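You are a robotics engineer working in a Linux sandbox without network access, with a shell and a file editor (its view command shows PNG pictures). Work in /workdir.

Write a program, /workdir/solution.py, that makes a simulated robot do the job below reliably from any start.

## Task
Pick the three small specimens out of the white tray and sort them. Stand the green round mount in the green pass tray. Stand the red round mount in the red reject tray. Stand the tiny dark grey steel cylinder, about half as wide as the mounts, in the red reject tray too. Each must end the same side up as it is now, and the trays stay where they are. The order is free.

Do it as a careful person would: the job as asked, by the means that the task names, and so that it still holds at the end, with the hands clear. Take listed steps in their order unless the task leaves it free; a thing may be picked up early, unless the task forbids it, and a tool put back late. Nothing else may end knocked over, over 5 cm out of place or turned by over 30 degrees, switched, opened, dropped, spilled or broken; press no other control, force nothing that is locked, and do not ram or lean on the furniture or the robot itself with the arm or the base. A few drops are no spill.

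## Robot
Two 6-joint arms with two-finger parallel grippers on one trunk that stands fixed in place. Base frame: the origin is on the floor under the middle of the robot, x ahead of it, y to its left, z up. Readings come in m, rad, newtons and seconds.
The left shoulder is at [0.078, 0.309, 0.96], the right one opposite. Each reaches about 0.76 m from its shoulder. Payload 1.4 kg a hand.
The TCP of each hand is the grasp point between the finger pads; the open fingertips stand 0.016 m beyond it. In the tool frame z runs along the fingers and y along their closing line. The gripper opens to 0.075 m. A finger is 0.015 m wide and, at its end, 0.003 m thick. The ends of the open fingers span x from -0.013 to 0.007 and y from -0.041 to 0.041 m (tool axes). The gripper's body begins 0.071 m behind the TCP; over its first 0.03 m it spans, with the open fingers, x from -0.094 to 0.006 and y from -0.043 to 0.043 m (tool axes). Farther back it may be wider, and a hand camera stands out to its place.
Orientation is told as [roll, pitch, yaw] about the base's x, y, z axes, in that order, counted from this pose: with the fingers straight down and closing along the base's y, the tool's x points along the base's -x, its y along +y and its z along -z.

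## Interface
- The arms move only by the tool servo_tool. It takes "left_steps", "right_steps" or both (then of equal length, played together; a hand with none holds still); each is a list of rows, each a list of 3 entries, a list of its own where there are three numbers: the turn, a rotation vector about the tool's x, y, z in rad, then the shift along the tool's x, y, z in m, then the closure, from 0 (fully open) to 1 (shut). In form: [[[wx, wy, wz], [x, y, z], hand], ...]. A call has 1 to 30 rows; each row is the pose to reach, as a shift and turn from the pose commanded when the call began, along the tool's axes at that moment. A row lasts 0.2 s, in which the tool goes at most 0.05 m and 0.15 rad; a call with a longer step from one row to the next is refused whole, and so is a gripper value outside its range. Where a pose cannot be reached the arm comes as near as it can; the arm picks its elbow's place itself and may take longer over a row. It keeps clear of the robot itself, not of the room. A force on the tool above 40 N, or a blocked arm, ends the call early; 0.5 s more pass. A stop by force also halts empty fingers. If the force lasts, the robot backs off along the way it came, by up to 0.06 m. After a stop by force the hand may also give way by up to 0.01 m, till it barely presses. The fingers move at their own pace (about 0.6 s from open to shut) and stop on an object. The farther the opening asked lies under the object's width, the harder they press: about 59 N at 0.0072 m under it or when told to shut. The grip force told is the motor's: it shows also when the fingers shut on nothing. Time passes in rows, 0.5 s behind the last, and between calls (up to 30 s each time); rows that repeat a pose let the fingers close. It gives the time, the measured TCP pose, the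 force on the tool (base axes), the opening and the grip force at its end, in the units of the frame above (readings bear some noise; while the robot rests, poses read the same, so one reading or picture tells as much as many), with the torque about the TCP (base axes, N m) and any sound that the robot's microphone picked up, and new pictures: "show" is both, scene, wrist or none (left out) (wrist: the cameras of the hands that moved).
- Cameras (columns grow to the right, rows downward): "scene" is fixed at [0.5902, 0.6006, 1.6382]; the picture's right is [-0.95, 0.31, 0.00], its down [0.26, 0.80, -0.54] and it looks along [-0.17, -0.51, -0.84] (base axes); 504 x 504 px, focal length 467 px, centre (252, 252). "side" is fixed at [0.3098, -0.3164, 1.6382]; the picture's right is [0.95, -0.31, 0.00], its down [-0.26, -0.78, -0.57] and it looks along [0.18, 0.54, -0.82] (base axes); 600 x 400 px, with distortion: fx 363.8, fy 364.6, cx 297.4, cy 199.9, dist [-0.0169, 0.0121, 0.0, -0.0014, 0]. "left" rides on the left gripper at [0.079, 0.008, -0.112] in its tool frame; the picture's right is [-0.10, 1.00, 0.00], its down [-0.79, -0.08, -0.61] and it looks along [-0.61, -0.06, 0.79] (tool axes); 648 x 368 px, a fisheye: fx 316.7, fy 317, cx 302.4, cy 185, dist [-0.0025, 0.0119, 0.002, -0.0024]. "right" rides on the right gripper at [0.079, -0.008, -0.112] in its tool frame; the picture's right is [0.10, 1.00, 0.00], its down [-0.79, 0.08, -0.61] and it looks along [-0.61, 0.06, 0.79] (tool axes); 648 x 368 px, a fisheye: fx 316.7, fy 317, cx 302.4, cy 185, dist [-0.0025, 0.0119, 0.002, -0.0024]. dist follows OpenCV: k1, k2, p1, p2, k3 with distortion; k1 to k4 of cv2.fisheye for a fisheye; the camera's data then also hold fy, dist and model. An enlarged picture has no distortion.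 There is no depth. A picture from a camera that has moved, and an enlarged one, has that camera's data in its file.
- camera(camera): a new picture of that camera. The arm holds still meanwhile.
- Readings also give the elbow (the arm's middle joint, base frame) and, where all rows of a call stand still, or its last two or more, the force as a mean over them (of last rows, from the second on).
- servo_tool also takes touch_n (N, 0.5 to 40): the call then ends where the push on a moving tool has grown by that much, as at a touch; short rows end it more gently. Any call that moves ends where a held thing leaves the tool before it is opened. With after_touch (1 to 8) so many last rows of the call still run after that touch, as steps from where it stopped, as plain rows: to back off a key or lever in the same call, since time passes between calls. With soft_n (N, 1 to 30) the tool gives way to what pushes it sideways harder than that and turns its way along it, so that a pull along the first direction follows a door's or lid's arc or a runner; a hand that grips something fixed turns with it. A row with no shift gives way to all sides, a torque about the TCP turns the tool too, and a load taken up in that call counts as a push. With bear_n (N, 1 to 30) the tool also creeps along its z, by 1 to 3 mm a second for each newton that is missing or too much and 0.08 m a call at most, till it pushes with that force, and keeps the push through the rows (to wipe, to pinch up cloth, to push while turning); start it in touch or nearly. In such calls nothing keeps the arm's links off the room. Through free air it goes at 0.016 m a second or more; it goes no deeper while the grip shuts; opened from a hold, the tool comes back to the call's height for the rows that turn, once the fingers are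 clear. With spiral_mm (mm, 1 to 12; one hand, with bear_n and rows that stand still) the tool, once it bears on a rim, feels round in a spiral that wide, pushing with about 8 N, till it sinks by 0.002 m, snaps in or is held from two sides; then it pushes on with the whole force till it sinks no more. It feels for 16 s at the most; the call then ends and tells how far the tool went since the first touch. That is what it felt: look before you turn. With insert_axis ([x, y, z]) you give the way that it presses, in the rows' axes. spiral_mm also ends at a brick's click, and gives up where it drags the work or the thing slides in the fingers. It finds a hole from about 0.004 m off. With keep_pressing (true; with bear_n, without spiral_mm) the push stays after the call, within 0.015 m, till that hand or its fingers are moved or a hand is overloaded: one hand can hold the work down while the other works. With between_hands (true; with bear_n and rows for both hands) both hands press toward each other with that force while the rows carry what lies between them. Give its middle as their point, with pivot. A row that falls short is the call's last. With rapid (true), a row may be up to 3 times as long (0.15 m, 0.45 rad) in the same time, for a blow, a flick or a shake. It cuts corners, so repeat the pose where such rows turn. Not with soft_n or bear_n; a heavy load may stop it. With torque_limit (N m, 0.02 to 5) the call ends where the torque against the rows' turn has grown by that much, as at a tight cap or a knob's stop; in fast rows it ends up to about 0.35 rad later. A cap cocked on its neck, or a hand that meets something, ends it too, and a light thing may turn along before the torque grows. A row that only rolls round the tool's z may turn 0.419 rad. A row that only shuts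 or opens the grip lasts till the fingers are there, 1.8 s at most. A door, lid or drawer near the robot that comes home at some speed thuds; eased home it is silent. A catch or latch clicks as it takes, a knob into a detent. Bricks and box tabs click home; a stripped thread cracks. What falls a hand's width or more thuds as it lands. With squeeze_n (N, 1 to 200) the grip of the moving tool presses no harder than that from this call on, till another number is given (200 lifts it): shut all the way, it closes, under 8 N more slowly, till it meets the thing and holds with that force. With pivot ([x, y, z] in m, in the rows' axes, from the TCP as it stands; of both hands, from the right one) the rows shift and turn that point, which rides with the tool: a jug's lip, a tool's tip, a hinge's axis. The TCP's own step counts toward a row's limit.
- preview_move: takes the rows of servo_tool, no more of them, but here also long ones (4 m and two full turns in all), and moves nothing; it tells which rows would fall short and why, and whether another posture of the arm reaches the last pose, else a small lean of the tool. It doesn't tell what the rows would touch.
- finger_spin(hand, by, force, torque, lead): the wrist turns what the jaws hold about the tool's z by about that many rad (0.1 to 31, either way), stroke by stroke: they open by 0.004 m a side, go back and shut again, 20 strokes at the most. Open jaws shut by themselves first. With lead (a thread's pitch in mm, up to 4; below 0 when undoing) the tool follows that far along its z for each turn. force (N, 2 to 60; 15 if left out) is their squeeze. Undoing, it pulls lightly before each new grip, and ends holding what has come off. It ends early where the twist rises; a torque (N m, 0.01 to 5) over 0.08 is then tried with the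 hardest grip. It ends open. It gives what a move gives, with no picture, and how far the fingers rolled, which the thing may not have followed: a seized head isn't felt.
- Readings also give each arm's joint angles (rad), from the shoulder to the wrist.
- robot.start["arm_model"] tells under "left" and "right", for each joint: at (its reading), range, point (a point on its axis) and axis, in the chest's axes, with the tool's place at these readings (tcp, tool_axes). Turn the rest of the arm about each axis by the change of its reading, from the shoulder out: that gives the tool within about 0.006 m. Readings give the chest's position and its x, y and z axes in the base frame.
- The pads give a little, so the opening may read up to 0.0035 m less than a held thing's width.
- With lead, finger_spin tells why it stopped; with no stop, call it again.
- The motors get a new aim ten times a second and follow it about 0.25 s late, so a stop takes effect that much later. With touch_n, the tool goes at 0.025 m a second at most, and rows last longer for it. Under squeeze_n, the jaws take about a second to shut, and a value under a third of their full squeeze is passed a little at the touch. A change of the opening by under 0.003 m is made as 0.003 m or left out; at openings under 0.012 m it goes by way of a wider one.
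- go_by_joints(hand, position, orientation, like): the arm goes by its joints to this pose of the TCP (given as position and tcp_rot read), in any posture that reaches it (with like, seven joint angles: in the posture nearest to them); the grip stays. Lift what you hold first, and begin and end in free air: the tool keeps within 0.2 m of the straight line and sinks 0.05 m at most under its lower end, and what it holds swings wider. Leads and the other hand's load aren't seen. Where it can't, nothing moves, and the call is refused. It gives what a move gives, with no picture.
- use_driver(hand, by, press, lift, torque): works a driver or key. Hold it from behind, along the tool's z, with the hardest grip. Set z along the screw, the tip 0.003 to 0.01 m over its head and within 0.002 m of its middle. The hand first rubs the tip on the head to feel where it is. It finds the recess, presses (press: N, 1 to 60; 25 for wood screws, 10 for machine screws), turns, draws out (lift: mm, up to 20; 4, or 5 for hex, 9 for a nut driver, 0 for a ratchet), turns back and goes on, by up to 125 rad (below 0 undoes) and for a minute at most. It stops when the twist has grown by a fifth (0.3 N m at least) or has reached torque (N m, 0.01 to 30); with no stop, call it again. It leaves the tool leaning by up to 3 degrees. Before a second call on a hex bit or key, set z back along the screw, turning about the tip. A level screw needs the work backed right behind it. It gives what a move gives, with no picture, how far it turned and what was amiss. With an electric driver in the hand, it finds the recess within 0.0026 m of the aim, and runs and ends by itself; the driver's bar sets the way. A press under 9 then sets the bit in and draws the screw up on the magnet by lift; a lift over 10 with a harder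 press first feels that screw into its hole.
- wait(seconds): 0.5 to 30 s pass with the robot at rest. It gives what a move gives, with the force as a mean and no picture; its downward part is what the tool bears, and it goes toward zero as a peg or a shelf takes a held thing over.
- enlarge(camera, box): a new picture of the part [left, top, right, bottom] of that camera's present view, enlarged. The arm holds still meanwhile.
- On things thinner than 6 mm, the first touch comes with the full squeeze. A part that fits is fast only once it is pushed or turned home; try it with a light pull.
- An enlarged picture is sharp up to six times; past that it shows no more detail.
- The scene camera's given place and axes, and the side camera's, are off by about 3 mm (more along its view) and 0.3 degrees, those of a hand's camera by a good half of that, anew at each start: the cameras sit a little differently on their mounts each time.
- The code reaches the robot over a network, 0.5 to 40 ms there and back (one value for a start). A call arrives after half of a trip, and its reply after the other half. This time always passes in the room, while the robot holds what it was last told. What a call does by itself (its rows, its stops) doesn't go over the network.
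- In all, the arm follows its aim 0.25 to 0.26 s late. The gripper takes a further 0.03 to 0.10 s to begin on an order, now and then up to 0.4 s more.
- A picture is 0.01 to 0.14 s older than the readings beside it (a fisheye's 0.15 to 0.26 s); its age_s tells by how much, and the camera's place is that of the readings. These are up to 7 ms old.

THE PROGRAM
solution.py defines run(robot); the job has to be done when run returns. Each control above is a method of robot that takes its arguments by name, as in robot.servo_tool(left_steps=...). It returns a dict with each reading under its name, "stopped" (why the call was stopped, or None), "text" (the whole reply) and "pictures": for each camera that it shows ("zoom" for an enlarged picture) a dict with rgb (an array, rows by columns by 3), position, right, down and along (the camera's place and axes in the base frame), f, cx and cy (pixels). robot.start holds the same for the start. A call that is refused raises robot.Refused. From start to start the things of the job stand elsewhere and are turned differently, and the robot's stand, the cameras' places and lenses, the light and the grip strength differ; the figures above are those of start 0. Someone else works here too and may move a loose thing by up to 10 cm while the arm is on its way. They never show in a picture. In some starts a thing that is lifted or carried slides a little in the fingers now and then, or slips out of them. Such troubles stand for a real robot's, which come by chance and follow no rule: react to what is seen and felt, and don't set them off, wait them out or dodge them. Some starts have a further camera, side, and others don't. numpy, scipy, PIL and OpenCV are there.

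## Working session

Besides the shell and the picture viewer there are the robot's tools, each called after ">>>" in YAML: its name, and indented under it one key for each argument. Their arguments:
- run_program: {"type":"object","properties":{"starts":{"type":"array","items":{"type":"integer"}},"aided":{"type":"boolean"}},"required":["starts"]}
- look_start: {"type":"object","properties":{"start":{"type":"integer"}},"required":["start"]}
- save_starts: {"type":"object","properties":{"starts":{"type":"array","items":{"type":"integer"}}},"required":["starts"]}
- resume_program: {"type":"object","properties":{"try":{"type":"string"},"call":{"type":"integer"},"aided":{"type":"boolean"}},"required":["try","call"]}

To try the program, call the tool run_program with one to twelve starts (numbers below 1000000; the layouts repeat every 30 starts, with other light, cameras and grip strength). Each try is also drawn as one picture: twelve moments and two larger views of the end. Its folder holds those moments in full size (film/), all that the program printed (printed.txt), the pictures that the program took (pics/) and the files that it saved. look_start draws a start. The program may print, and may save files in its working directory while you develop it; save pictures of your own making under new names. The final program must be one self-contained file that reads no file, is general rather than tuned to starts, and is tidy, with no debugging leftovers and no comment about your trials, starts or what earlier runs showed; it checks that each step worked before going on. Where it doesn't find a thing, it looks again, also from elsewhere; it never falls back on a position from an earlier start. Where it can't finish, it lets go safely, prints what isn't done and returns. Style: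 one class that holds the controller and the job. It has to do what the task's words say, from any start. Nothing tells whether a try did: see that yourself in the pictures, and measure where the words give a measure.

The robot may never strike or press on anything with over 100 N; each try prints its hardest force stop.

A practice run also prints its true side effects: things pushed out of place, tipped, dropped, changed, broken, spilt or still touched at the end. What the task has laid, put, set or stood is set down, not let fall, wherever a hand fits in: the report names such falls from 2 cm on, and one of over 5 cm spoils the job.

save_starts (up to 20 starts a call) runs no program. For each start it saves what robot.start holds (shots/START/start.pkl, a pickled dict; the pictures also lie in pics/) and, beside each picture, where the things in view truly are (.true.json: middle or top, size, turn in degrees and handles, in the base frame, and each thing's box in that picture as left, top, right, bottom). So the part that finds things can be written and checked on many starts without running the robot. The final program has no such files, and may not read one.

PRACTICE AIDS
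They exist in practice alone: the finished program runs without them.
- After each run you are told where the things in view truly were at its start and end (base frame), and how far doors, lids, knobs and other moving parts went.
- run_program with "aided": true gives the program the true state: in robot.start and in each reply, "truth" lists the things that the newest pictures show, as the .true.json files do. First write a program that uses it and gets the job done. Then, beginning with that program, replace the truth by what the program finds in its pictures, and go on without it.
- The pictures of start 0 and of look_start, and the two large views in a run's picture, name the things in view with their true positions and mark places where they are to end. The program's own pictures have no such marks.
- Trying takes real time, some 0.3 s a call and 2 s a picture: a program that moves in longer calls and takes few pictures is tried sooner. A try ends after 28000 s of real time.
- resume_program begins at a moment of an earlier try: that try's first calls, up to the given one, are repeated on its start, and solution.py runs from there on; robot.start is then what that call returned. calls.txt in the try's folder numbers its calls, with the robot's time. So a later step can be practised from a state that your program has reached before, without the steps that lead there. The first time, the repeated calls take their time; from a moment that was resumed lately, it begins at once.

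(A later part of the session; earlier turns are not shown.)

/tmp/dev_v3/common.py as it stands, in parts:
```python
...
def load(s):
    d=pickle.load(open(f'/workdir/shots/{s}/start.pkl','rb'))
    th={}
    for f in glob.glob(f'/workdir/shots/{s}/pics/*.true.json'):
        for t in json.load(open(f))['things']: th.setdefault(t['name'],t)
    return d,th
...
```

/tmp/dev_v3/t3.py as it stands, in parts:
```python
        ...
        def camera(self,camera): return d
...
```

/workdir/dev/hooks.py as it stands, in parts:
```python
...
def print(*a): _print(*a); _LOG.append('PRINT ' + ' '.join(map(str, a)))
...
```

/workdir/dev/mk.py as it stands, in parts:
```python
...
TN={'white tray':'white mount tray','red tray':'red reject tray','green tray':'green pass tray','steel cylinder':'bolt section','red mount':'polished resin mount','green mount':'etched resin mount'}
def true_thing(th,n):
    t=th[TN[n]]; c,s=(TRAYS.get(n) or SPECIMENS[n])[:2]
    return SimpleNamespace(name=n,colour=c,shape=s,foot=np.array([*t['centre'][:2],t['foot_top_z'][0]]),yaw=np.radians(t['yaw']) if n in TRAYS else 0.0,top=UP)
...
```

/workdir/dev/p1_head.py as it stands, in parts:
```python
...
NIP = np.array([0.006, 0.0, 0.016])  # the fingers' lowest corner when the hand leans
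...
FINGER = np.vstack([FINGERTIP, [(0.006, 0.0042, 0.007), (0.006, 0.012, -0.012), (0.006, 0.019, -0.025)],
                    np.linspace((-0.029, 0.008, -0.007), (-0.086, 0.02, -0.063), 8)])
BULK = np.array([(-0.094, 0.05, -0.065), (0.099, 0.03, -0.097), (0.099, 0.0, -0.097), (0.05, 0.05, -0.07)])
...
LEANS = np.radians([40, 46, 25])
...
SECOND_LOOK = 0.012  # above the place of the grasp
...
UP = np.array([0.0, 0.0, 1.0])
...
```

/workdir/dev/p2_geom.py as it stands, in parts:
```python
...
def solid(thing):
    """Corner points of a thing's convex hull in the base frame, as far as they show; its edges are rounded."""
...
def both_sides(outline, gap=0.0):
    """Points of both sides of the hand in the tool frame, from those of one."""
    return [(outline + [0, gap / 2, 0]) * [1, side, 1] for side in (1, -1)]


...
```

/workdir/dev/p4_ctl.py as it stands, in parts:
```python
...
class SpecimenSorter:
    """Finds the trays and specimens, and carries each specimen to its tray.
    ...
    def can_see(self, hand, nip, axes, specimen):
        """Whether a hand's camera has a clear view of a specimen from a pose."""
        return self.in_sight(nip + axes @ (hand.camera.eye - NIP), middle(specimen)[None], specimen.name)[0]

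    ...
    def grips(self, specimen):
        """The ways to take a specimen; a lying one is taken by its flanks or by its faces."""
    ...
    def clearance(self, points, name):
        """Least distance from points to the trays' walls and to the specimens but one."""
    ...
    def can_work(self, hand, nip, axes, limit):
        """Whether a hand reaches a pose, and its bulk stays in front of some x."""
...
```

```bash
cd /workdir/dev; sed -n '351,$p' p4_ctl.py; cat hooks.py
```

```text
            del self.things[tray.name]
            raise RuntimeError(f"the {tray.name} is not where it was")
        return self.in_base_frame(hand, picture)

    def around(self, point, reach):
        """The stretch of the bench's lane within some reach of a point."""
        return (np.array([min(self.lane_x, point[0]) - 0.075, point[1] - reach]),
                np.array([max(self.lane_x, point[0]) + 0.075, point[1] + reach]))

    # ---- finding

    def survey(self, name):
        """Look for a tray with the fixed cameras; the white one is known by a mount in it."""
        found = []
        for camera in self.fixed_cameras:
            view = self.picture(camera)
            tray = make_thing(name, BENCH_Z)
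            for _ in range(3 if name == "white tray" else 1):
                score, guess = search(view, likeness(view, tray.colour), tray, WORK_AREA, TRAY_YAWS)
                if score < 0.45:
                    break
                found.append((score, camera, settle(view, guess)))
                view = blanked(view, solid(guess))
        for _, camera, tray in sorted(found, key=lambda entry: -entry[0]):
            if name not in self.things or np.linalg.norm(self.things[name].foot - tray.foot) > 0.02:
                self.things[name] = changed(tray, foot=np.r_[tray.foot[:2], BENCH_Z])
            if name != "white tray" or np.isfinite(self.lane_x):
                return
            area = (solid(tray)[:, :2].min(axis=0), solid(tray)[:, :2].max(axis=0))
            if set(self.take_stock(self.fixed_picture(camera, area), area, SPECIMENS)) - {"steel cylinder"}:
                return
            self.things = {tray.name: tray for tray in self.trays() if tray.name != name}

    def sweep(self, name):
        """Look for a tray with the hands, from well in front of the bench."""
        for hand, y in itertools.product(self.hands, (0.35, 0.1)):
            nip = np.array([PARKING[0] + 0.04, y * np.sign(hand.shoulder[1]), LOOK_Z + 0.03])
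            self.travel(hand, nip, tool_axes(0, -LEANS[0], 0), 0.02)
            if self.register(hand, self.hand_picture(hand), name):
                return

    def find_trays(self):
        """Make sure that all trays are known; the white one shows where the bench is free."""
        for name, look in itertools.product(TRAYS, (self.survey, self.sweep)):
            if name not in self.things:
                for hand in self.hands:
                    self.park(hand)
                look(name)
        if "white tray" in self.things and not np.isfinite(self.lane_x):
            white = self.things["white tray"]
            self.lane_x, self.back_x = white.foot[0], solid(white)[:, 0].max()

    def sightings(self, name, y, tops):
        """What looks like a specimen, from near some y outward: to the fixed cameras, or else to the hands."""
        seen = []
        for offset in 0.17 * np.array([0, -1, 1, -2, 2, -3, 3, -4, 4]):
            if abs(y + offset) < WORK_AREA[1][1] and not any(each.quality > SURE_QUALITY for each in seen):
                near = min(self.trays(), key=lambda tray: abs(tray.foot[1] - y - offset))
                area = self.around([near.foot[0], y + offset], 0.09)
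                views = [self.fixed_picture(camera, (area[0] - 0.02, area[1] + 0.02)) for camera in self.fixed_cameras]
                seen += filter(None, [self.spot(view, name, area, tops) for view in views])
        for tray, hand in itertools.product(sorted(self.trays(), key=lambda tray: abs(tray.foot[1] - y)), self.hands):
            if not seen and self.lookout(hand, tray.foot):
                view = self.look_at(hand, tray, tray.foot[1])
                seen += filter(None, [self.spot(view, name, self.around(tray.foot, 0.22), tops)])
        return seen

    def find(self, name):
        """Find a specimen and, if it may have tipped over, which way its top side looks."""
        for hand in self.hands:
            self.park(hand)
        last = self.last_seen.get(name, self.trays()[0])
        seen = self.sightings(name, last.foot[1], TOPS if name in self.upset else [UP])
        if not seen:
            self.upset.add(name)
            raise RuntimeError(f"the {name} cannot be found")
        specimen = max(seen, key=lambda each: each.quality)
        if lies(specimen) and abs(specimen.top @ last.top) > 0.7:
            specimen = posed(specimen, np.sign(specimen.top @ last.top) * specimen.top)
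        elif name in self.upset and name in self.metal_up:
            specimen = posed(specimen, specimen.metal if self.metal_up[name] else -specimen.metal)
        self.note(specimen)

    # ---- planning

    def grips(self, specimen):
        """The ways to take a specimen; a lying one is taken by its flanks or by its faces."""
        length, width, height, _ = specimen.shape
        lifts = (height / 4, 0.75 * min(length, height) - 0.003)
        grips = []
        for lean, yaw, lift, room in itertools.product(LEANS, HAND_YAWS, lifts, FINGER_ROOMS):
            askew = yaw - specimen.yaw
            if lies(specimen) and abs(np.sin(2 * askew)) > 0.3:
                continue
            across = width if abs(np.cos(askew)) > 0.7 else length
            axes = tool_axes(0, -lean, yaw)
            grip = SimpleNamespace(
                lean=lean, lift=lift, width=across, gap=across + 2 * room, axes=axes, arrival=axes, top=specimen.top,
                cost=0.03 * abs(yaw) + 0.3 * abs(lean - LEANS[0]) + 30 * lift * lift / height - 5 * room)
            if not stands_right(specimen):
                grip.cost += min(release.cost for release in self.releases(specimen, grip))
            grips.append(grip)
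        return grips

    @staticmethod
    def releases(specimen, held):
        """The ways to set down a held specimen: as it was taken, or tipped over by a hand that leans back."""
        diameter, _, thickness, _ = SPECIMENS[specimen.name][1]
        poses = [(held.lean, yaw) for yaw in HAND_YAWS]
        if held.lean == LEANS.max() and not stands_right(specimen):
            poses += [(BACK_LEAN, yaw) for yaw in BACK_YAWS]
        releases = []
        for lean, yaw in poses:
            axes = tool_axes(0, -lean, yaw)
            change = axes @ held.axes.T
            top = change @ specimen.top
            height = thickness * abs(top[2]) + diameter * np.hypot(*top[:2])
            releases.append(changed(
                held, lift=height / 2 - change[2, 2] * (specimen.shape[2] / 2 - held.lift), gap=held.width + 2 * max(FINGER_ROOMS),
                axes=axes, arrival=axes if lean > 0 else tool_axes(0, -held.lean, 0), top=top,
                cost=0.03 * abs(yaw) + wrongness(top)))
        return releases

    def clearance(self, points, name):
        """Least distance from points to the trays' walls and to the specimens but one."""
        least = np.inf
        for thing in self.things.values():
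            if thing.name != name:
                across = outside(thing, points)
                if thing.name in TRAYS:
                    across = np.abs(across + TRAY_WALL / 2) - TRAY_WALL / 2
                above = points[:, 2] - thing.foot[2] - thing.shape[2]
                least = min(least, np.maximum(across, above).min())
        return least

    def strain(self, hand, nip, axes):
        """The cost of a pose for an arm: a nearly straight one sags, and follows badly."""
        stretch = arm_stretch(hand.shoulder, *self.as_read(hand, nip, axes)) + (0 if hand.measured else 0.008)
        return np.inf if stretch > MOST_STRETCH else 100 * max(stretch - EASY_STRETCH, 0) ** 2

    def can_work(self, hand, nip, axes, limit):
        """Whether a hand reaches a pose, and its bulk stays in front of some x."""
        if ((np.vstack(both_sides(BULK)) - NIP) @ axes.T + nip)[:, 0].max() > limit:
            return False
        angles = arm_posture(hand.chain, *self.as_read(hand, nip, axes))
        if angles is None:
            return False
        wrist = nip + axes @ (WRIST - NIP)
        motor = hand.motor_side * hand.twist @ arm_frames(hand.chain, angles)[3][4]
        return wrist[0] + WRIST_MOTOR[0] * motor[0] + WRIST_MOTOR[1] * np.hypot(*motor[1:]) < limit

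    def choose(self, hand, specimen, places, held=None):
        """The best of some (cost, foot) places for a hand and a specimen, with its grip and cost, or None."""
        grips = self.releases(specimen, held) if held else self.grips(specimen)
        options = [(cost + grip.cost, foot, grip) for (cost, foot), grip in itertools.product(places, grips)]
        best, least = None, np.inf
        for cost, foot, grip in sorted(options, key=lambda option: option[0]):
            if cost >= least:
                break
            nip = foot + grip.lift * UP
            cost += self.strain(hand, nip, grip.axes)
            if cost >= least:
                continue
            points = np.vstack(both_sides(FINGER, grip.gap) + both_sides(BULK))
            room = self.clearance((points - NIP) @ grip.axes.T + nip, specimen.name)
            cost += 12 * max(0.008 - room, 0)
            if not held and not self.can_see(hand, nip + SECOND_LOOK * UP, grip.axes, specimen):
                cost += 0.05
            tray = self.tray_under(foot)
            limit = max(self.back_x, solid(tray)[:, 0].max() - 0.02) if tray else self.back_x
            if room > 0.001 and cost < least and self.can_work(hand, nip, grip.axes, limit):
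                best, least = SimpleNamespace(foot=foot, grip=grip, cost=cost), cost
        return best

    def places_in(self, tray, specimen):
        """Free (cost, foot) places in a tray; a tray for two specimens is filled from its ends."""
        shared = sum(entry[2] == tray.name for entry in SPECIMENS.values()) > 1
        wanted = tray.foot + np.outer([-1, 1], turn(tray.yaw * UP)[:, 0]) * (0.025 if shared else 0)
        places = []
        for x, y in itertools.product(np.arange(-0.06, 0.061, 0.01), repeat=2):
            foot = tray.foot + [x, y, TRAY_FLOOR]
            room = self.clearance(foot[None], specimen.name) - specimen.shape[1] / 2
            if outside(tray, foot) < 0 and room > 0.012:
                cost = np.linalg.norm((wanted - foot)[:, :2], axis=1).min() + 0.3 * x + 2 * max(0.025 - room, 0)
                places.append((cost, foot))
        return places

    def destination(self, hand, specimen, held):
        """Where a hand takes a specimen, or None: where it can be righted, to its tray, or to the other hand."""
        other = self.other(hand)
        if not stands_right(specimen):
            return self.choose(hand, specimen, [(cost + 0.2 * np.linalg.norm(foot - specimen.foot), foot) for tray in self.trays()
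                                                for cost, foot in self.places_in(tray, specimen)], held)
        goals = self.places_in(self.things[SPECIMENS[specimen.name][2]], specimen)
        choice = self.choose(hand, specimen, goals, held)
        if choice or self.choose(other, specimen, goals) is None:
            return choice
        for tray in self.trays():
            onward = [self.choose(other, specimen, [place]) for place in self.places_in(tray, specimen)]
            choice = self.choose(hand, specimen, [(RELAY_COST + each.cost, each.foot) for each in onward if each], held)
            if choice:
                return choice
        return None

    def plan(self, specimen):
        """The hand that moves a specimen next."""
        costs = {}
        for index, hand in enumerate(self.hands):
            start = self.choose(hand, specimen, [(0, specimen.foot)])
            end = start and self.destination(hand, specimen, start.grip)
            if end:
                costs[index] = start.cost + end.cost + 0.04 * hand.parked
        if not costs:
            del self.things[specimen.name]
            raise RuntimeError(f"no hand can bring the {specimen.name} to its tray")
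        return self.hands[min(costs, key=costs.get)]

    # ---- handling

    def holds(self, hand):
        """Whether a hand's load is still between its fingers."""
        return self.reading[hand.side + "_finger_gap"] > 0.4 * hand.grip.width

    def approach(self, hand, name):
        """Bring the open fingers over a specimen, as a close look confirms; returns the grip."""
        for _ in range(4):
            specimen = self.things[name]
            choice = self.choose(hand, specimen, [(0, specimen.foot)])
            if choice is None:
                break
            self.set_gap(hand, choice.grip.gap)
            self.travel(hand, np.r_[specimen.foot[:2], HOVER_Z], choice.grip.axes)
            self.measure(hand, name)
            seen = self.things[name]
            if np.linalg.norm(self.miss(hand, seen.foot)[:2]) < 0.012 and seen.top @ specimen.top > 0.9:
                return choice.grip
        raise RuntimeError(f"the {hand.side} hand cannot take the {name}")

    def pick(self, hand, name):
        """Take a specimen and lift it clear."""
        grip = self.approach(hand, name)
        if self.lower(hand, self.things[name].foot + (grip.lift + SECOND_LOOK) * UP):
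            raise RuntimeError(f"the fingers met something above the {name}")
        if self.can_see(hand, *self.true_pose(hand), self.things[name]):
            self.measure(hand, name, range_trust=0.3)
        specimen = posed(self.things[name], grip.top)
        nip = specimen.foot + grip.lift * UP
        if np.linalg.norm(self.miss(hand, nip)[:2]) > 0.008:
            raise RuntimeError(f"the {name} is not between the fingers")
        if self.lower(hand, nip) and self.miss(hand, nip)[2] < -0.004:
            raise RuntimeError(f"the fingers met something beside the {name}")
        del self.things[name]
        self.set_gap(hand, 0)
        if not -0.0045 < self.reading[hand.side + "_finger_gap"] - grip.width < 0.002:
            self.upset.add(name)
            raise RuntimeError(f"the fingers missed the {name}")
        hand.load, hand.grip = specimen, grip
        self.rise(hand, CARRY_Z + grip.lift)

    def place(self, hand):
        """Carry the held specimen to its tray, or to the other hand's reach, and set it down."""
        specimen, checked = hand.load, None
        for _ in range(5):
            choice = self.destination(hand, specimen, hand.grip)
            if choice is None:
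                break
            tray = self.tray_under(choice.foot)
            if checked and checked.name == tray.name and np.linalg.norm(checked.foot - tray.foot) < 0.03:
                self.set_down(hand, choice.foot, choice.grip)
                return
            short = [min(choice.foot[0], tray.foot[0] - 0.03), choice.foot[1], CARRY_Z + hand.grip.lift]
            self.travel(hand, np.array(short), choice.grip.arrival, 0.01)
            picture = self.hand_picture(hand)
            if self.register(hand, picture, tray.name):
                checked = tray
                inside = [name for name in SPECIMENS if name in self.things and outside(tray, self.things[name].foot) < 0]
                self.take_stock(self.in_base_frame(hand, picture), self.around(tray.foot, 0.08), inside)
            else:
                self.survey(tray.name)
        raise RuntimeError(f"the {hand.side} hand finds no place for the {specimen.name}")

    def set_down(self, hand, foot, grip):
        """Lower the held specimen onto a place till the ground stops it, let go and look at it."""
        name = hand.load.name
        self.travel(hand, np.r_[foot[:2], CARRY_Z + hand.grip.lift], grip.arrival)
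        if grip.arrival is not grip.axes:
            self.move(hand, np.r_[foot[:2], CARRY_Z + grip.lift], grip.axes, 0.005)
        nip = foot + grip.lift * UP
        if not self.lower(hand, nip, beyond=0.015) or self.miss(hand, nip)[2] < -0.014:
            raise RuntimeError(f"the {name} did not come to rest where it should")
        self.note(changed(posed(hand.load, grip.top), foot=self.true_pose(hand)[0]))
        self.let_go(hand)
        specimen = name not in self.upset and self.close_look(hand, name)[0]
        if specimen:
            self.note(specimen)
        else:
            self.upset.add(name)
            del self.things[name]

    def let_go(self, hand):
        """Open the fingers a little, and lift them clear."""
        hand.load = None
        gap = self.reading[hand.side + "_finger_gap"]
        if hand.gap == 0 and gap > 0.002:
            self.set_gap(hand, min(gap + 2 * FINGER_ROOMS[1] + 0.003, FULL_GAP))
        self.rise(hand, HOVER_Z)

    def free(self, hand):
        """Leave a hand empty and clear of the trays: what it still holds goes back where it was."""
        if hand.load and self.holds(hand) and not self.attempt(self.set_down, hand, hand.load.foot, hand.grip):
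            if hand.load:
                self.attempt(self.lower, hand, self.ground(self.true_pose(hand)[0]) + hand.grip.lift * UP, 0.015)
        if hand.load:
            self.upset.add(hand.load.name)
            self.last_seen[hand.load.name] = changed(hand.load, foot=self.true_pose(hand)[0])
        self.let_go(hand)

    # ---- the whole job

    def attempt(self, step, *arguments):
        """Take a step; returns whether it worked."""
        try:
            step(*arguments)
        except (RuntimeError, self.robot.Refused) as trouble:
            print(f"Trouble: {trouble}.")
            return False
        return True

    def is_sorted(self, name):
        specimen, goal = self.things.get(name), self.things.get(SPECIMENS[name][2])
        return bool(specimen and goal) and stands_right(specimen) and outside(goal, specimen.foot) < -TRAY_WALL

    def advance(self, name):
        """Take one step with a specimen: find it, or move it on."""
        self.find_trays()
        for needed in ("white tray", SPECIMENS[name][2]):
            if needed not in self.things:
                raise RuntimeError(f"the {needed} cannot be found")
        if name not in self.things:
            self.find(name)
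            return
        foot = self.things[name].foot
        hand = self.plan(self.things[name])
        tray = min(self.trays(), key=lambda tray: outside(tray, foot))
        view = self.look_at(hand, tray, foot[1])
        self.take_stock(view, self.around(foot, 0.13), [each for each in SPECIMENS if not self.is_sorted(each)])
        if not self.is_sorted(name) and self.plan(self.things[name]) is hand:
            self.pick(hand, name)
            self.place(hand)

    def review(self):
        """Clear the view, and forget where the specimens are, so that they are looked for anew."""
        self.things = {tray.name: tray for tray in self.trays()}
        for hand in self.hands:
            self.park(hand)
        for name in sorted({goal for _, _, goal in SPECIMENS.values()}):
            self.survey(name)

    def run(self):
        troubles = dict.fromkeys(SPECIMENS, 0)
        reviewed = False
        for _ in range(MOST_STEPS):
            pending = [name for name in SPECIMENS if not self.is_sorted(name) and troubles[name] < TRIES]
            if not pending and reviewed:
                break
            if not pending:
                self.attempt(self.review)
                reviewed = True
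                continue
            name = min(pending, key=lambda name: (troubles[name] // 2, name in self.things, name in self.upset))
            reviewed &= name not in self.things
            if not self.attempt(self.advance, name):
                troubles[name] += 1
                for hand in self.hands:
                    self.attempt(self.free, hand)
        for hand in self.hands:
            self.attempt(self.park, hand)
        for name in SPECIMENS:
            if not self.is_sorted(name):
                print(f"Not done: the {name} is not seen standing in the {SPECIMENS[name][2]} with its top side up.")


def run(robot):
    SpecimenSorter(robot).run()


# ---- development hooks
import pickle as _pk, traceback as _tb
_LOG = []; _REC = []
def _f(v):
    if isinstance(v, SimpleNamespace):
        if hasattr(v, 'side'): return v.side[0].upper()
        if hasattr(v, 'cost') and hasattr(v, 'foot'): return f'<choice {_f(v.foot)} {_f(v.grip)} {v.cost:.3f}>'
        if hasattr(v, 'foot'): return f"<{v.name} {np.round(v.foot*1000,1).tolist()} {np.degrees(v.yaw):.0f} {'' if v.top[2]>0.7 else 'TOP'+str(v.top.round(2))} {getattr(v,'quality',0):.2f}>"
        return f'<grip {np.degrees(v.lean):.0f} {np.degrees(np.arctan2(-v.axes[0,1],v.axes[1,1])):.0f} {v.lift:.4f} {v.gap:.3f}{" BACK" if v.arrival is not v.axes else ""}>' if hasattr(v,'lean') else '<view>'
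    if isinstance(v, np.ndarray): return str(np.round(v*1000, 1).tolist()) if v.size <= 3 else '<arr>'
    if isinstance(v, (tuple, list)): return '(' + ','.join(map(_f, v[:4])) + ')'
    if isinstance(v, float): return f'{v:.3f}'
    return '<fn>' if callable(v) else str(v)
class _Robot:
    def __init__(s, r): s.r = r; s.start = r.start; s.Refused = r.Refused; _REC.append(('start', {}, r.start)); s.npic = 0
    def __getattr__(s, n):
        def call(**k):
            try: o = getattr(s.r, n)(**k)
            except s.Refused as e: _REC.append((n, k, str(e))); raise
            _REC.append((n, k, o))
            if n in ('camera', 'enlarge'): _LOG.append(f"    [{len(_REC)-1}] pic {k}")
            return o
        return call
def _wrap(n):
    fn = getattr(SpecimenSorter, n)
    def w(self, *a, **k):
        if n in _TOP: _LOG.append(f"[{len(_REC)-1}] t{self.reading['t']} {n} {_f(a)}")
        o = fn(self, *a, **k); x = ''
        h = a[0] if a and hasattr(a[0], 'side') else None
        if n == 'send':
            r = self.reading; x = f"nip {_f(self.true_pose(h)[0])} lag {_f(self.read_pose(h)[0]-h.aim)} F {r[h.side+'_force']} gap {r[h.side+'_finger_gap']} {r[h.side+'_gripper_force']}"
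            x += ' '.join(l for l in r['text'].split('\n') if 'sound' in l or 'hear' in l)
            _LOG.append(f"      [{len(_REC)-1}] {h.side[0]} {x}"); return o
        if n in ('register', 'measure'): x = f"E {np.degrees(turn_vector(h.twist)).round(1).tolist()} d {_f(h.offset)} nip {_f(self.true_pose(h)[0])}"
        if n == 'register': x += ' ' + _f(self.things.get(a[2]))
        if n == 'find': x = _f(self.things.get(a[0])) + str(self.metal_up)
        if n == 'check_camera': x = _f(h.camera_shift)
        if n == 'survey': x = ' '.join(map(_f, self.things.values()))
        if n not in _TOP or o is not None or x: _LOG.append(f"  {n} {_f(a)} -> {_f(o)} {x}")
        return o
    setattr(SpecimenSorter, n, w)
_TOP = ('pick', 'place', 'set_down', 'look_at', 'find', 'free', 'advance', 'sweep', 'right_up')
for _n in _TOP + ('send', 'register', 'measure', 'check_camera', 'survey', 'plan', 'spot', 'approach', 'lower', 'destination', 'relay'):
    if hasattr(SpecimenSorter, _n): _wrap(_n)
_fit = fit
def fit(*a, **k):
    o = _fit(*a, **k); _LOG.append(f"        fit share {o[2]:.2f}"); return o
_print = print
def print(*a): _print(*a); _LOG.append('PRINT ' + ' '.join(map(str, a)))
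_run = run
def run(robot):
    try: _run(_Robot(robot))
    except Exception: _LOG.append(_tb.format_exc()); print(_tb.format_exc().splitlines()[-1])
    finally:
        open('log.txt', 'w').write('\n'.join(_LOG)); _pk.dump(_REC, open('rec.pkl', 'wb'))
```

```bash
cd /workdir/dev; cat t17.py; cat x_drop.py; time python3 t17.py 2>&1 | tail -70
```

```text
# plans on the saved layouts, with true positions
from common import *; from mk import *
import time,sys
for s in starts():
    d,th=load(s); S=SpecimenSorter(SimpleNamespace(start=d))
    for n in TN: S.things[n]=true_thing(th,n)
    w=S.things['white tray']; S.lane_x,S.back_x=w.foot[0],solid(w)[:,0].max()
    for h in S.hands: h.parked=True; h.measured=True
    out=[]; t=time.time()
    for n in SPECIMENS:
        for _ in range(3):
            if S.is_sorted(n): break
            try: h=S.plan(S.things[n])
            except RuntimeError: out.append('FAIL'); break
            sp=S.things[n]; a=S.choose(h,sp,[(0,sp.foot)]); b=S.destination(h,sp,a.grip); h.parked=False; S.other(h).parked=True
            f=lambda c:f"{np.degrees(np.arctan2(-c.grip.axes[0,1],c.grip.axes[1,1])):.0f}/{arm_stretch(h.shoulder,*S.as_read(h,c.foot+c.grip.lift*UP,c.grip.axes))*1000:.0f}"
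            out.append(f"{n[0]}{h.side[0].upper()}{np.degrees(a.grip.lean):.0f}{'h' if a.grip.lift>sp.shape[2]/3 else ''}:{f(a)}>{f(b)}"); S.things[n]=changed(sp,foot=b.foot)
    print(s,' '.join(out),f'{time.time()-t:.1f}s')
# experiment: drop each specimen on a rim, then take pictures of it
TN={'steel cylinder':'bolt section','red mount':'polished resin mount','green mount':'etched resin mount'}
def _exp(self):
    rng=np.random.default_rng(int(abs(self.reading['left_position'][0])*1e6+abs(self.reading['right_position'][1])*1e5)+SEED)
    data=[]
    self.find_trays()
    for name in SPECIMENS:
      try:
        for k in range(3):
            if name not in self.things: self.find(name)
            foot=self.things[name].foot; hand=self.plan(self.things[name]); white=self.things['white tray']
            view=self.look_at(hand,white,foot[1]); self.take_stock(view,self.around(foot,0.13),[name])
            if self.attempt(self.pick,hand,name): break
            self.free(hand)
        red=self.things['red tray']; r=hand.load.shape[0]/2
        tray=[white,red,red][rng.integers(3)]
        ys=np.arange(-0.12,0.12,0.001); x=self.lane_x+rng.uniform(-0.025,0.015)
        P=np.c_[np.full(len(ys),x),tray.foot[1]+ys,np.full(len(ys),CARRY_Z+hand.grip.lift)]
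        ins=P[outside(tray,P)<-0.002]; p=ins[0 if tray is white else rng.choice([0,-1])].copy(); p[1]+=rng.uniform(-0.9,0.9)*r
        ax=tool_axes(0,-hand.grip.lean,0)
        self.travel(hand,p-[0.03,0,0],ax); self.register(hand,self.hand_picture(hand),tray.name)
        self.move(hand,p+[0,0.012,0],ax,0.002); z=self.true_pose(hand)[0]
        hand.load=None; hand.gap=0.06; self.send(hand,np.array([0,-0.04,0]),speed=0.08,pause=3)
        self.park(hand)
        o=self.robot.camera(camera='scene'); tr=[t for t in o['truth'] if t['name']==TN[name]] if isinstance(o['truth'],list) else o['truth']
        if not tr: tr=[t for t in self.robot.camera(camera='side')['truth'] if t['name']==TN[name]]
        print(name,tray.name,z.round(3),{k:v for k,v in tr[0].items() if k not in('box','name','boxes')})
        c=np.array(tr[0]['centre']); e=dict(name=name,truth=tr[0],views=[]); data.append(e)
        area=self.around(c,0.09)
        for cam in self.fixed_cameras: e['views'].append(('fixed',self.fixed_picture(cam,(area[0]-0.02,area[1]+0.02))))
        e['views'].append(('wide',self.look_at(hand,tray,c[1])))
        self.travel(hand,np.r_[c[:2],HOVER_Z+0.005],tool_axes(0,-LEANS[1],0))
        nip,axes=self.true_pose(hand); region=np.r_[c[:2],0.804]+np.array(list(itertools.product((-0.03,0.03),(-0.035,0.035),(0,0.03))))
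        e['views'].append(('close',self.in_base_frame(hand,self.hand_picture(hand,(region-nip)@axes+NIP))))
        e['things']=dict(self.things); e['back_x']=self.back_x
        for _,v in e['views']: v.rgb=v.rgb.astype(np.uint8)
      except RuntimeError as t: print('exp',t)
    _pk.dump(data,open('drops.pkl','wb'))
SEED=0
SpecimenSorter.run=_exp
0 sL40:-0/356>-0/316 rL40:-0/411>-0/365 gL40:-45/452>-30/478 0.2s
1 sR40:-0/469>-0/341 rR46:15/497>-0/363 gR46:45/478>-0/333 1.3s
2 sR40:-0/404>-0/292 rR40:-0/472>-0/339 gR40:45/437>-0/341 0.6s
3 sL40:-0/344>-0/433 rL40:-0/367>-0/446 gL40:-45/329>-0/349 gR46:30/477>-0/304 1.5s
4 sL40:-0/377>-0/465 rL40:-0/377>-15/478 gR40:45/435>-0/338 0.6s
5 sL40:-0/324>-0/392 rL40:-0/355>-0/435 gL40:-45/337>-0/321 gR46:45/502>-0/368 1.2s
6 sL40:-0/313>-0/395 rL40:-0/329>-0/442 gR46:45/487>-0/287 0.8s
7 sL40:-0/263>-0/372 rL40:-0/301>-0/413 gL40:-45/307>-45/485 0.3s
8 sR40:-0/385>-0/270 rR40:-0/453>-0/314 gR40:-0/463>-0/355 0.6s
9 sL40:-0/305>-0/367 rL40:-0/349>-0/366 gL40:-45/361>-30/478 0.2s
10 sR40:-0/397>-0/278 rR40:-0/465>-0/330 gR40:-0/477>-0/311 0.6s
11 sR40:-0/370>-0/246 rR40:-0/437>-0/298 gR40:-0/446>-0/263 0.6s
12 sL40:-0/262>-0/336 rL40:-0/301>-0/313 gL40:-45/309>-45/497 0.3s
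13 sL40:-0/256>-0/304 rL40:-0/301>-0/344 gL40:-45/323>-0/432 0.2s
14 sR40:-0/402>-0/302 rR40:-0/469>-0/285 gR40:45/434>-0/279 0.6s
15 sL40:-0/303>-0/371 rL40:-0/352>-0/409 gL40:-45/379>-15/474 0.2s
16 sL40:-0/255>-0/306 rL40:-0/302>-0/310 gL40:-45/331>-30/465 0.2s
17 sL40:-0/379>-0/433 rL40:-0/409>-0/471 gL40:-45/380>-45/509 0.2s
18 sL40:-0/304>-0/343 rL40:-0/350>-0/366 gL40:-45/368>-0/472 0.2s
19 sL40:-0/305>-0/329 rL40:-0/359>-0/353 gL40:-45/399>-0/414 0.2s
real	0m11.212s
user	0m11.335s
sys	0m0.064s
```

```bash
cd /tmp/dev_v3; ls; cat mk.py; head -20 common.py; python3 t17.py 2>&1 | tail -22
```

```text
a.png
b.png
build.sh
common.py
explore_base.py
hooks.py
kin.py
mk.py
p1_head.py
p2_geom.py
p3_vis.py
p4_ctl.py
rep.py
replay.py
scene0.png
scene1.png
scene2.png
scene3.png
show.py
t1.py
t10.py
t11.py
t12.py
t13.py
t14.py
t15.py
t16.py
t17.py
t18.py
t2.py
t3.py
t4.py
t5.py
t6.py
t7.py
t8.py
t9.py
vis0.py
import glob
def core(): return ''.join(open(f).read() for f in sorted(glob.glob('/workdir/dev/p[0-9]_*.py')))
exec(core())
TN={'white tray':'white mount tray','red tray':'red reject tray','green tray':'green pass tray','steel cylinder':'bolt section','red mount':'polished resin mount','green mount':'etched resin mount'}
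def true_thing(th,n):
    t=th[TN[n]]; c,s=(TRAYS.get(n) or SPECIMENS[n])[:2]
    return SimpleNamespace(name=n,colour=c,shape=s,foot=np.array([*t['centre'][:2],t['foot_top_z'][0]]),yaw=np.radians(t['yaw']))
def draw(im,view,corners,col=(255,255,0),n=60):
    for u in silhouette(view,corners,n)[1]:
        if np.isfinite(u).all(): cv2.circle(im,tuple(np.rint(u).astype(int)),0,col)
import pickle, json, glob, os, numpy as np, cv2
def load(s):
    d=pickle.load(open(f'/workdir/shots/{s}/start.pkl','rb'))
    th={}
    for f in glob.glob(f'/workdir/shots/{s}/pics/*.true.json'):
        for t in json.load(open(f))['things']: th.setdefault(t['name'],t)
    return d,th
def starts(): return sorted(int(x) for x in os.listdir('/workdir/shots'))
def proj(p,X):
    X=np.atleast_2d(X)-p['position']
    x,y,z=X@p['right'],X@p['down'],X@p['along']
    if p.get('model')=='fisheye':
        r=np.hypot(x,y)+1e-12; t=np.arctan2(r,z); k=p['dist']
        td=t*(1+k[0]*t**2+k[1]*t**4+k[2]*t**6+k[3]*t**8); a,b=x*td/r,y*td/r
    else:
        a,b=x/z,y/z
        if p.get('model')=='radial':
            k=p['dist']; r2=a*a+b*b; g=1+k[0]*r2+k[1]*r2**2+k[4]*r2**3
            a,b=a*g+2*k[2]*a*b+k[3]*(r2+2*a*a),b*g+k[2]*(r2+2*b*b)+2*k[3]*a*b
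    return np.c_[p['cx']+p['f']*a,p['cy']+p.get('fy',p['f'])*b]
Traceback (most recent call last):
  File "/tmp/dev_v3/t17.py", line 7, in <module>
    w=S.things['white tray']; S.lane_x,S.back_x=w.foot[0],solid(w)[:,0].max()
                                                          ~~~~~^^^
  File "<string>", line 159, in solid
AttributeError: 'types.SimpleNamespace' object has no attribute 'top'
```

```bash
cd /tmp/dev_v3; sed -i 's#/workdir/dev/p#/tmp/dev_v3/p#' mk.py; python3 t17.py 2>&1 | tail -22; cd /workdir/dev; cat > t25.py <<'E'
from common import *; from mk import *
s=13
d,th=load(s); S=SpecimenSorter(SimpleNamespace(start=d))
for n in TN: S.things[n]=true_thing(th,n)
w=S.things['white tray']; S.lane_x,S.back_x=w.foot[0],solid(w)[:,0].max()
for n in S.things: print(n,S.things[n].foot,np.degrees(S.things[n].yaw))
del S.things['steel cylinder'],S.things['red mount']
h=S.hands[0]; h.measured=True
sp=S.things['green mount']
for g in S.grips(sp):
    if g.lift<0.006 and g.gap>0.042 and abs(g.lean-LEANS[0])<0.01:
        nip=sp.foot+g.lift*UP
        points = np.vstack(both_sides(FINGER, g.gap) + both_sides(BULK))
        P=(points - NIP) @ g.axes.T + nip
        print(round(np.degrees(np.arctan2(-g.axes[0,1],g.axes[1,1]))),round(g.cost,3),round(S.clearance(P,sp.name),4),S.can_see(h,nip+SECOND_LOOK*UP,g.axes,sp),S.can_work(h,nip,g.axes,S.back_x), (nip + g.axes @ (h.camera.eye - NIP)).round(3))
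E
python3 t25.py
```

```text
Traceback (most recent call last):
  File "/tmp/dev_v3/t17.py", line 7, in <module>
    w=S.things['white tray']; S.lane_x,S.back_x=w.foot[0],solid(w)[:,0].max()
                                                          ~~~~~^^^
  File "<string>", line 142, in solid
AttributeError: 'types.SimpleNamespace' object has no attribute 'top'
white tray [0.45 0.32 0.8 ] -90.0
red tray [0.446 0.111 0.8  ] 6.000000000000001
green tray [ 0.429 -0.055  0.8  ] 84.0
steel cylinder [0.43  0.27  0.804] 0.0
red mount [0.477 0.32  0.804] 0.0
green mount [0.423 0.372 0.804] 0.0
0 0.002 0.0028 True True [0.284 0.38  0.86 ]
-15 0.01 0.0022 True True [0.291 0.416 0.86 ]
15 0.01 0.0029 True True [0.287 0.344 0.86 ]
-30 0.018 0.0034 True True [0.307 0.448 0.86 ]
30 0.018 0.0032 True True [0.299 0.309 0.86 ]
-45 0.026 0.0064 True True [0.33  0.476 0.86 ]
45 0.026 0.0052 True True [0.319 0.279 0.86 ]
-60 0.034 0.0034 True True [0.36  0.496 0.86 ]
60 0.034 0.0034 True True [0.347 0.256 0.86 ]
-75 0.042 0.0022 True True [0.395 0.508 0.86 ]
75 0.042 0.0022 True True [0.379 0.24  0.86 ]
-90 0.05 0.0028 True False [0.431 0.511 0.86 ]
90 0.05 0.0028 True False [0.415 0.233 0.86 ]
```

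```bash
cd /workdir; ls runs | tail -20; grep -h "approach" runs/010_start1[0-9]/log.txt | grep green | head -12; cat dev/rep.py
```

```text
009_start5
009_start6
009_start7
009_start8
009_start9
010_start10
010_start11
010_start12
010_start13
010_start14
010_start15
010_start16
010_start17
010_start18
010_start19
011_start42
011_start43
011_start46
011_start48
011_start49
  approach (R,green mount) -> <grip 40 60 0.005 0.038> 
  approach (R,green mount) -> <grip 40 60 0.005 0.038> 
  approach (L,green mount) -> <grip 40 -60 0.005 0.044> 
  approach (L,green mount) -> <grip 40 -0 0.005 0.044> 
  approach (R,green mount) -> <grip 40 60 0.005 0.038> 
  approach (L,green mount) -> <grip 40 -45 0.005 0.038> 
  approach (L,green mount) -> <grip 40 -45 0.005 0.038> 
  approach (L,green mount) -> <grip 40 -45 0.005 0.038> 
  approach (L,green mount) -> <grip 40 -45 0.005 0.038> 
  approach (L,green mount) -> <grip 40 -45 0.005 0.038> 
# compact view of a run's log
import sys,re
f=sys.argv[1]; lvl=int(sys.argv[2]) if len(sys.argv)>2 else 0
lo=int(sys.argv[3]) if len(sys.argv)>3 else 0; hi=int(sys.argv[4]) if len(sys.argv)>4 else 9999
i=0; sh=[]
for l in open(f'/workdir/runs/{f}/log.txt'):
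    l=l.rstrip(); m=re.match(r'\s*\[(\d+)\]',l)
    if m: i=int(m[1])
    if 'fit share' in l: sh.append(float(l.split()[-1])); continue
    if l.strip().startswith(('register','spot','check')): l+=f' sh {max(sh,default=0)}'; sh=[]
    if not lo<=i<=hi: continue
    l=re.sub(r'\(<view>,(\w+ \w+),.*?\) ->',r'\1 ->',l).replace('<view>,','')
    if lvl==0 and not re.search(r'PRINT|advance|register|Error|File|NOMARK|None E|find',l): continue
    if lvl==1 and re.match(r'\s+(\[\d+\] [lr] nip|score|look_at|destination)',l): continue
    print(l.strip()[:170])
```

>>> run_program:
  starts: [31,35,47,33]

```text
start 31: the program ran to its end; ended at 149 s after 125 calls; force stops 0; side effects: none; picture: runs/012_start31/film.png
truly, at the start (base frame, m): etched resin mount middle [0.523, 0.117, 0.814], turned -61.0 degrees; green pass tray middle [0.532, -0.355, 0.811], turned -179.0 degrees; polished resin mount middle [0.577, 0.065, 0.814], turned -101.0 degrees; red reject tray middle [0.523, -0.167, 0.811], turned -175.0 degrees; bolt section middle [0.53, 0.015, 0.809], turned 180.0 degrees; spectrometer setting sample middle [0.57, 0.385, 0.807], turned -100.0 degrees; spectrometer power switch middle [0.615, -0.07, 0.885], turned to 0.0 degrees (shut 0.0, open 70.0); white mount tray middle [0.55, 0.065, 0.807], turned -90.0 degrees; micro tester start button middle [0.703, -0.43, 0.865], slid to -0.0 (shut 0.0, open 0.003)
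truly, at the end (base frame, m): etched resin mount middle [0.535, -0.359, 0.814], turned -105.0 degrees; green pass tray middle [0.532, -0.355, 0.811], turned -179.0 degrees; polished resin mount middle [0.546, -0.167, 0.814], turned -117.0 degrees; red reject tray middle [0.523, -0.167, 0.811], turned -175.0 degrees; bolt section middle [0.495, -0.165, 0.809], turned -180.0 degrees; spectrometer setting sample middle [0.57, 0.385, 0.807], turned -100.0 degrees; steel test disc middle [0.543, -0.638, 0.811], turned -93.0 degrees; steel test disc middle [0.543, -0.7, 0.811], turned -109.0 degrees; steel test disc middle [0.597, -0.638, 0.811], turned -106.0 degrees; micro tester start button middle [0.703, -0.43, 0.865], slid to -0.0 (shut 0.0, open 0.003); blue disc tray middle [0.57, -0.7, 0.807], turned -90.0 degrees
truly, parts that move: spectrometer power switch turns from 0 (shut) to 70 (open) degrees: 0 at the start, 0 to 0 on the way, 0 at the end; micro tester start button slides from 0 (shut) to 3 (open) mm: -0 at the start, -0 to -0 on the way, -0 at the end; micro tester power switch turns from 0 (shut) to 70 (open) degrees: 0 at the start, 0 to 0 on the way, 0 at the end; spectrometer spark button slides from 0 (shut) to 3 (open) mm: -0 at the start, -0 to -0 on the way, -0 at the end; second hardness bench drawer slides from 0 (shut) to 380 (open) mm: 0 at the start, 0 to 0 on the way, 0 at the end; third hardness bench drawer slides from 0 (shut) to 380 (open) mm: 0 at the start, 0 to 0 on the way, 0 at the end; diamond plunger slides from 0 (shut) to 35 (open) mm: 0 at the start, 0 to 0 on the way, 0 at the end

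start 35: the program ran to its end; ended at 298 s after 218 calls; force stops 0; side effects: none; picture: runs/012_start35/film.png
truly, at the start (base frame, m): etched resin mount middle [0.473, 0.285, 0.814], turned -61.0 degrees; green pass tray middle [0.57, -0.261, 0.811], turned 38.0 degrees; polished resin mount middle [0.527, 0.233, 0.814], turned -101.0 degrees; red reject tray middle [0.485, 0.019, 0.811], turned -26.0 degrees; bolt section middle [0.48, 0.183, 0.809], turned -180.0 degrees; spectrometer power switch middle [0.565, -0.07, 0.885], turned to 0.0 degrees (shut 0.0, open 70.0); spectrometer setting sample middle [0.52, 0.553, 0.807], turned -100.0 degrees; spectrometer spark button middle [0.573, 0.15, 0.89], slid to -0.0 (shut 0.0, open 0.003); white mount tray middle [0.5, 0.233, 0.807], turned -90.0 degrees
truly, at the end (base frame, m): etched resin mount middle [0.575, -0.263, 0.814], turned 11.0 degrees; green pass tray middle [0.57, -0.261, 0.811], turned 38.0 degrees; polished resin mount middle [0.51, -0.007, 0.814], turned -103.0 degrees; red reject tray middle [0.485, 0.019, 0.811], turned -26.0 degrees; bolt section middle [0.467, 0.027, 0.809], turned 177.0 degrees; spectrometer setting sample middle [0.52, 0.553, 0.807], turned -100.0 degrees; steel test disc middle [0.493, -0.638, 0.811], turned -93.0 degrees; white mount tray middle [0.499, 0.232, 0.807], turned -90.0 degrees; steel test disc middle [0.547, -0.638, 0.811], turned -106.0 degrees; steel test disc middle [0.493, -0.7, 0.811], turned -109.0 degrees; blue disc tray middle [0.52, -0.7, 0.807], turned -90.0 degrees; micro tester power switch middle [0.645, -0.52, 0.858], turned to 0.0 degrees (shut 0.0, open 70.0); micro tester start button middle [0.653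, -0.43, 0.865], slid to -0.0 (shut 0.0, open 0.003); steel test disc middle [0.547, -0.7, 0.811], turned -110.0 degrees; steel test disc middle [0.493, -0.762, 0.811], turned -90.0 degrees; spectrometer spark button middle [0.573, 0.15, 0.89], slid to -0.0 (shut 0.0, open 0.003)
truly, parts that move: spectrometer power switch turns from 0 (shut) to 70 (open) degrees: 0 at the start, 0 to 0 on the way, 0 at the end; spectrometer spark button slides from 0 (shut) to 3 (open) mm: -0 at the start, -0 to -0 on the way, -0 at the end; micro tester start button slides from 0 (shut) to 3 (open) mm: -0 at the start, -0 to -0 on the way, -0 at the end; micro tester power switch turns from 0 (shut) to 70 (open) degrees: 0 at the start, 0 to 0 on the way, 0 at the end; second hardness bench drawer slides from 0 (shut) to 380 (open) mm: 0 at the start, 0 to 0 on the way, 0 at the end; spark stand clamp lever turns from -4 (shut) to 100 (open) degrees: 100 at the start, 100 to 100 on the way, 100 at the end; third hardness bench drawer slides from 0 (shut) to 380 (open) mm: 0 at the start, 0 to 0 on the way, 0 at the end; diamond plunger slides from 0 (shut) to 35 (open) mm: 0 at the start, 0 to 0 on the way, 0 at the end
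Trouble: the right hand was stopped (stopped in row 4 (right hand): the held thing left the tool; the commanded pose is now the measured one).
Trouble: the right hand was stopped (stopped in row 3 (right hand): the arm was blocked (hand on something outside); the commanded pose is now the measured one).
Trouble: the right hand was stopped (stopped in row 4 (right hand): the arm was blocked (hand on something outside); the commanded pose is now the measured one).
Trouble: the right hand was stopped (stopped in row 3 (right hand): the arm was blocked (hand on something outside); the commanded pose is now the measured one).
Trouble: the right hand was stopped (stopped in row 4 (right hand): the arm was blocked (hand on something outside); the commanded pose is now the measured one).
Trouble: the right hand was stopped (stopped in row 3 (right hand): the arm was blocked (hand on something outside); the commanded pose is now the measured one).
Not done: the green mount is not seen standing in the green tray with its top side up.

start 47: the program ran to its end; ended at 104 s after 92 calls; force stops 0; side effects: none; picture: runs/012_start47/film.png
truly, at the start (base frame, m): etched resin mount middle [0.523, 0.256, 0.814], turned -61.0 degrees; green pass tray middle [0.551, -0.139, 0.811], turned 3.0 degrees; polished resin mount middle [0.577, 0.204, 0.814], turned -101.0 degrees; red reject tray middle [0.54, 0.023, 0.811], turned 100.0 degrees; bolt section middle [0.53, 0.154, 0.809], turned -180.0 degrees; spectrometer power switch middle [0.615, -0.12, 0.885], turned to 0.0 degrees (shut 0.0, open 70.0); spectrometer setting sample middle [0.57, 0.524, 0.807], turned -100.0 degrees; spectrometer spark button middle [0.623, 0.1, 0.89], slid to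 -0.0 (shut 0.0, open 0.003); white mount tray middle [0.55, 0.204, 0.807], turned -90.0 degrees
truly, at the end (base frame, m): etched resin mount middle [0.523, 0.256, 0.814], turned -61.0 degrees; green pass tray middle [0.551, -0.139, 0.811], turned 3.0 degrees; polished resin mount middle [0.539, -0.008, 0.814], turned -104.0 degrees; red reject tray middle [0.54, 0.023, 0.811], turned 100.0 degrees; bolt section middle [0.53, 0.039, 0.809], turned 179.0 degrees; spectrometer setting sample middle [0.57, 0.524, 0.807], turned -100.0 degrees; steel test disc middle [0.543, -0.688, 0.811], turned -93.0 degrees; white mount tray middle [0.55, 0.204, 0.807], turned -90.0 degrees; steel test disc middle [0.597, -0.688, 0.811], turned -106.0 degrees; steel test disc middle [0.543, -0.75, 0.811], turned -109.0 degrees; micro tester start button middle [0.703, -0.48, 0.865], slid to -0.0 (shut 0.0, open 0.003)
truly, parts that move: spectrometer power switch turns from 0 (shut) to 70 (open) degrees: 0 at the start, 0 to 0 on the way, 0 at the end; spectrometer spark button slides from 0 (shut) to 3 (open) mm: -0 at the start, -0 to -0 on the way, -0 at the end; micro tester start button slides from 0 (shut) to 3 (open) mm: -0 at the start, -0 to -0 on the way, -0 at the end; second hardness bench drawer slides from 0 (shut) to 380 (open) mm: 0 at the start, 0 to 0 on the way, 0 at the end; spark stand clamp lever turns from -4 (shut) to 100 (open) degrees: 100 at the start, 100 to 100 on the way, 100 at the end; third hardness bench drawer slides from 0 (shut) to 380 (open) mm: 0 at the start, 0 to 0 on the way, 0 at the end
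Trouble: no hand can bring the green mount to its tray.
Trouble: no hand can bring the green mount to its tray.
Trouble: no hand can bring the green mount to its tray.
Trouble: no hand can bring the green mount to its tray.
Trouble: no hand can bring the green mount to its tray.
Trouble: no hand can bring the green mount to its tray.
Not done: the green mount is not seen standing in the green tray with its top side up.

start 33: the program ran to its end; ended at 200 s after 160 calls; force stops 0; side effects: none; picture: runs/012_start33/film.png
truly, at the start (base frame, m): etched resin mount middle [0.473, 0.234, 0.814], turned -61.0 degrees; green pass tray middle [0.507, -0.285, 0.811], turned 113.0 degrees; polished resin mount middle [0.527, 0.182, 0.814], turned -101.0 degrees; red reject tray middle [0.482, -0.021, 0.811], turned -150.0 degrees; bolt section middle [0.48, 0.132, 0.809], turned 180.0 degrees; spectrometer power switch middle [0.565, -0.12, 0.885], turned to 0.0 degrees (shut 0.0, open 70.0); spectrometer setting sample middle [0.52, 0.502, 0.807], turned -100.0 degrees; spectrometer spark button middle [0.573, 0.1, 0.89], slid to -0.0 (shut 0.0, open 0.003); white mount tray middle [0.5, 0.182, 0.807], turned -90.0 degrees
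truly, at the end (base frame, m): etched resin mount middle [0.513, -0.286, 0.814], turned -61.0 degrees; green pass tray middle [0.507, -0.285, 0.811], turned 113.0 degrees; polished resin mount middle [0.502, -0.015, 0.814], turned -102.0 degrees; red reject tray middle [0.482, -0.021, 0.811], turned -150.0 degrees; bolt section middle [0.462, -0.033, 0.809], turned 176.0 degrees; spectrometer setting sample middle [0.52, 0.502, 0.807], turned -100.0 degrees; steel test disc middle [0.493, -0.688, 0.811], turned -93.0 degrees; white mount tray middle [0.5, 0.182, 0.807], turned -90.0 degrees; micro tester start button middle [0.653, -0.48, 0.865], slid to -0.0 (shut 0.0, open 0.003); steel test disc middle [0.547, -0.688, 0.811], turned -106.0 degrees; micro tester power switch middle [0.645, -0.57, 0.858], turned to 0.0 degrees (shut 0.0, open 70.0); steel test disc middle [0.493, -0.75, 0.811], turned -109.0 degrees; blue disc tray middle [0.52, -0.75, 0.807], turned -90.0 degrees; spectrometer power switch middle [0.565, -0.12, 0.885], turned to 0.0 degrees (shut 0.0, open 70.0); steel test disc middle [0.547, -0.75, 0.811], turned -110.0 degrees; third hardness bench drawer middle [0.59, -0.41, 0.665], slid to 0.0 (shut 0.0, open 0.38)
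truly, parts that move: spectrometer power switch turns from 0 (shut) to 70 (open) degrees: 0 at the start, 0 to 0 on the way, 0 at the end; spectrometer spark button slides from 0 (shut) to 3 (open) mm: -0 at the start, -0 to -0 on the way, -0 at the end; micro tester start button slides from 0 (shut) to 3 (open) mm: -0 at the start, -0 to -0 on the way, -0 at the end; micro tester power switch turns from 0 (shut) to 70 (open) degrees: 0 at the start, 0 to 0 on the way, 0 at the end; third hardness bench drawer slides from 0 (shut) to 380 (open) mm: 0 at the start, 0 to 0 on the way, 0 at the end; second hardness bench drawer slides from 0 (shut) to 380 (open) mm: 0 at the start, 0 to 0 on the way, 0 at the end; spark stand clamp lever turns from -4 (shut) to 100 (open) degrees: 100 at the start, 100 to 100 on the way, 100 at the end; diamond plunger slides from 0 (shut) to 35 (open) mm: 0 at the start, 0 to 0 on the way, 0 at the end
Trouble: the steel cylinder is not where it was.
```

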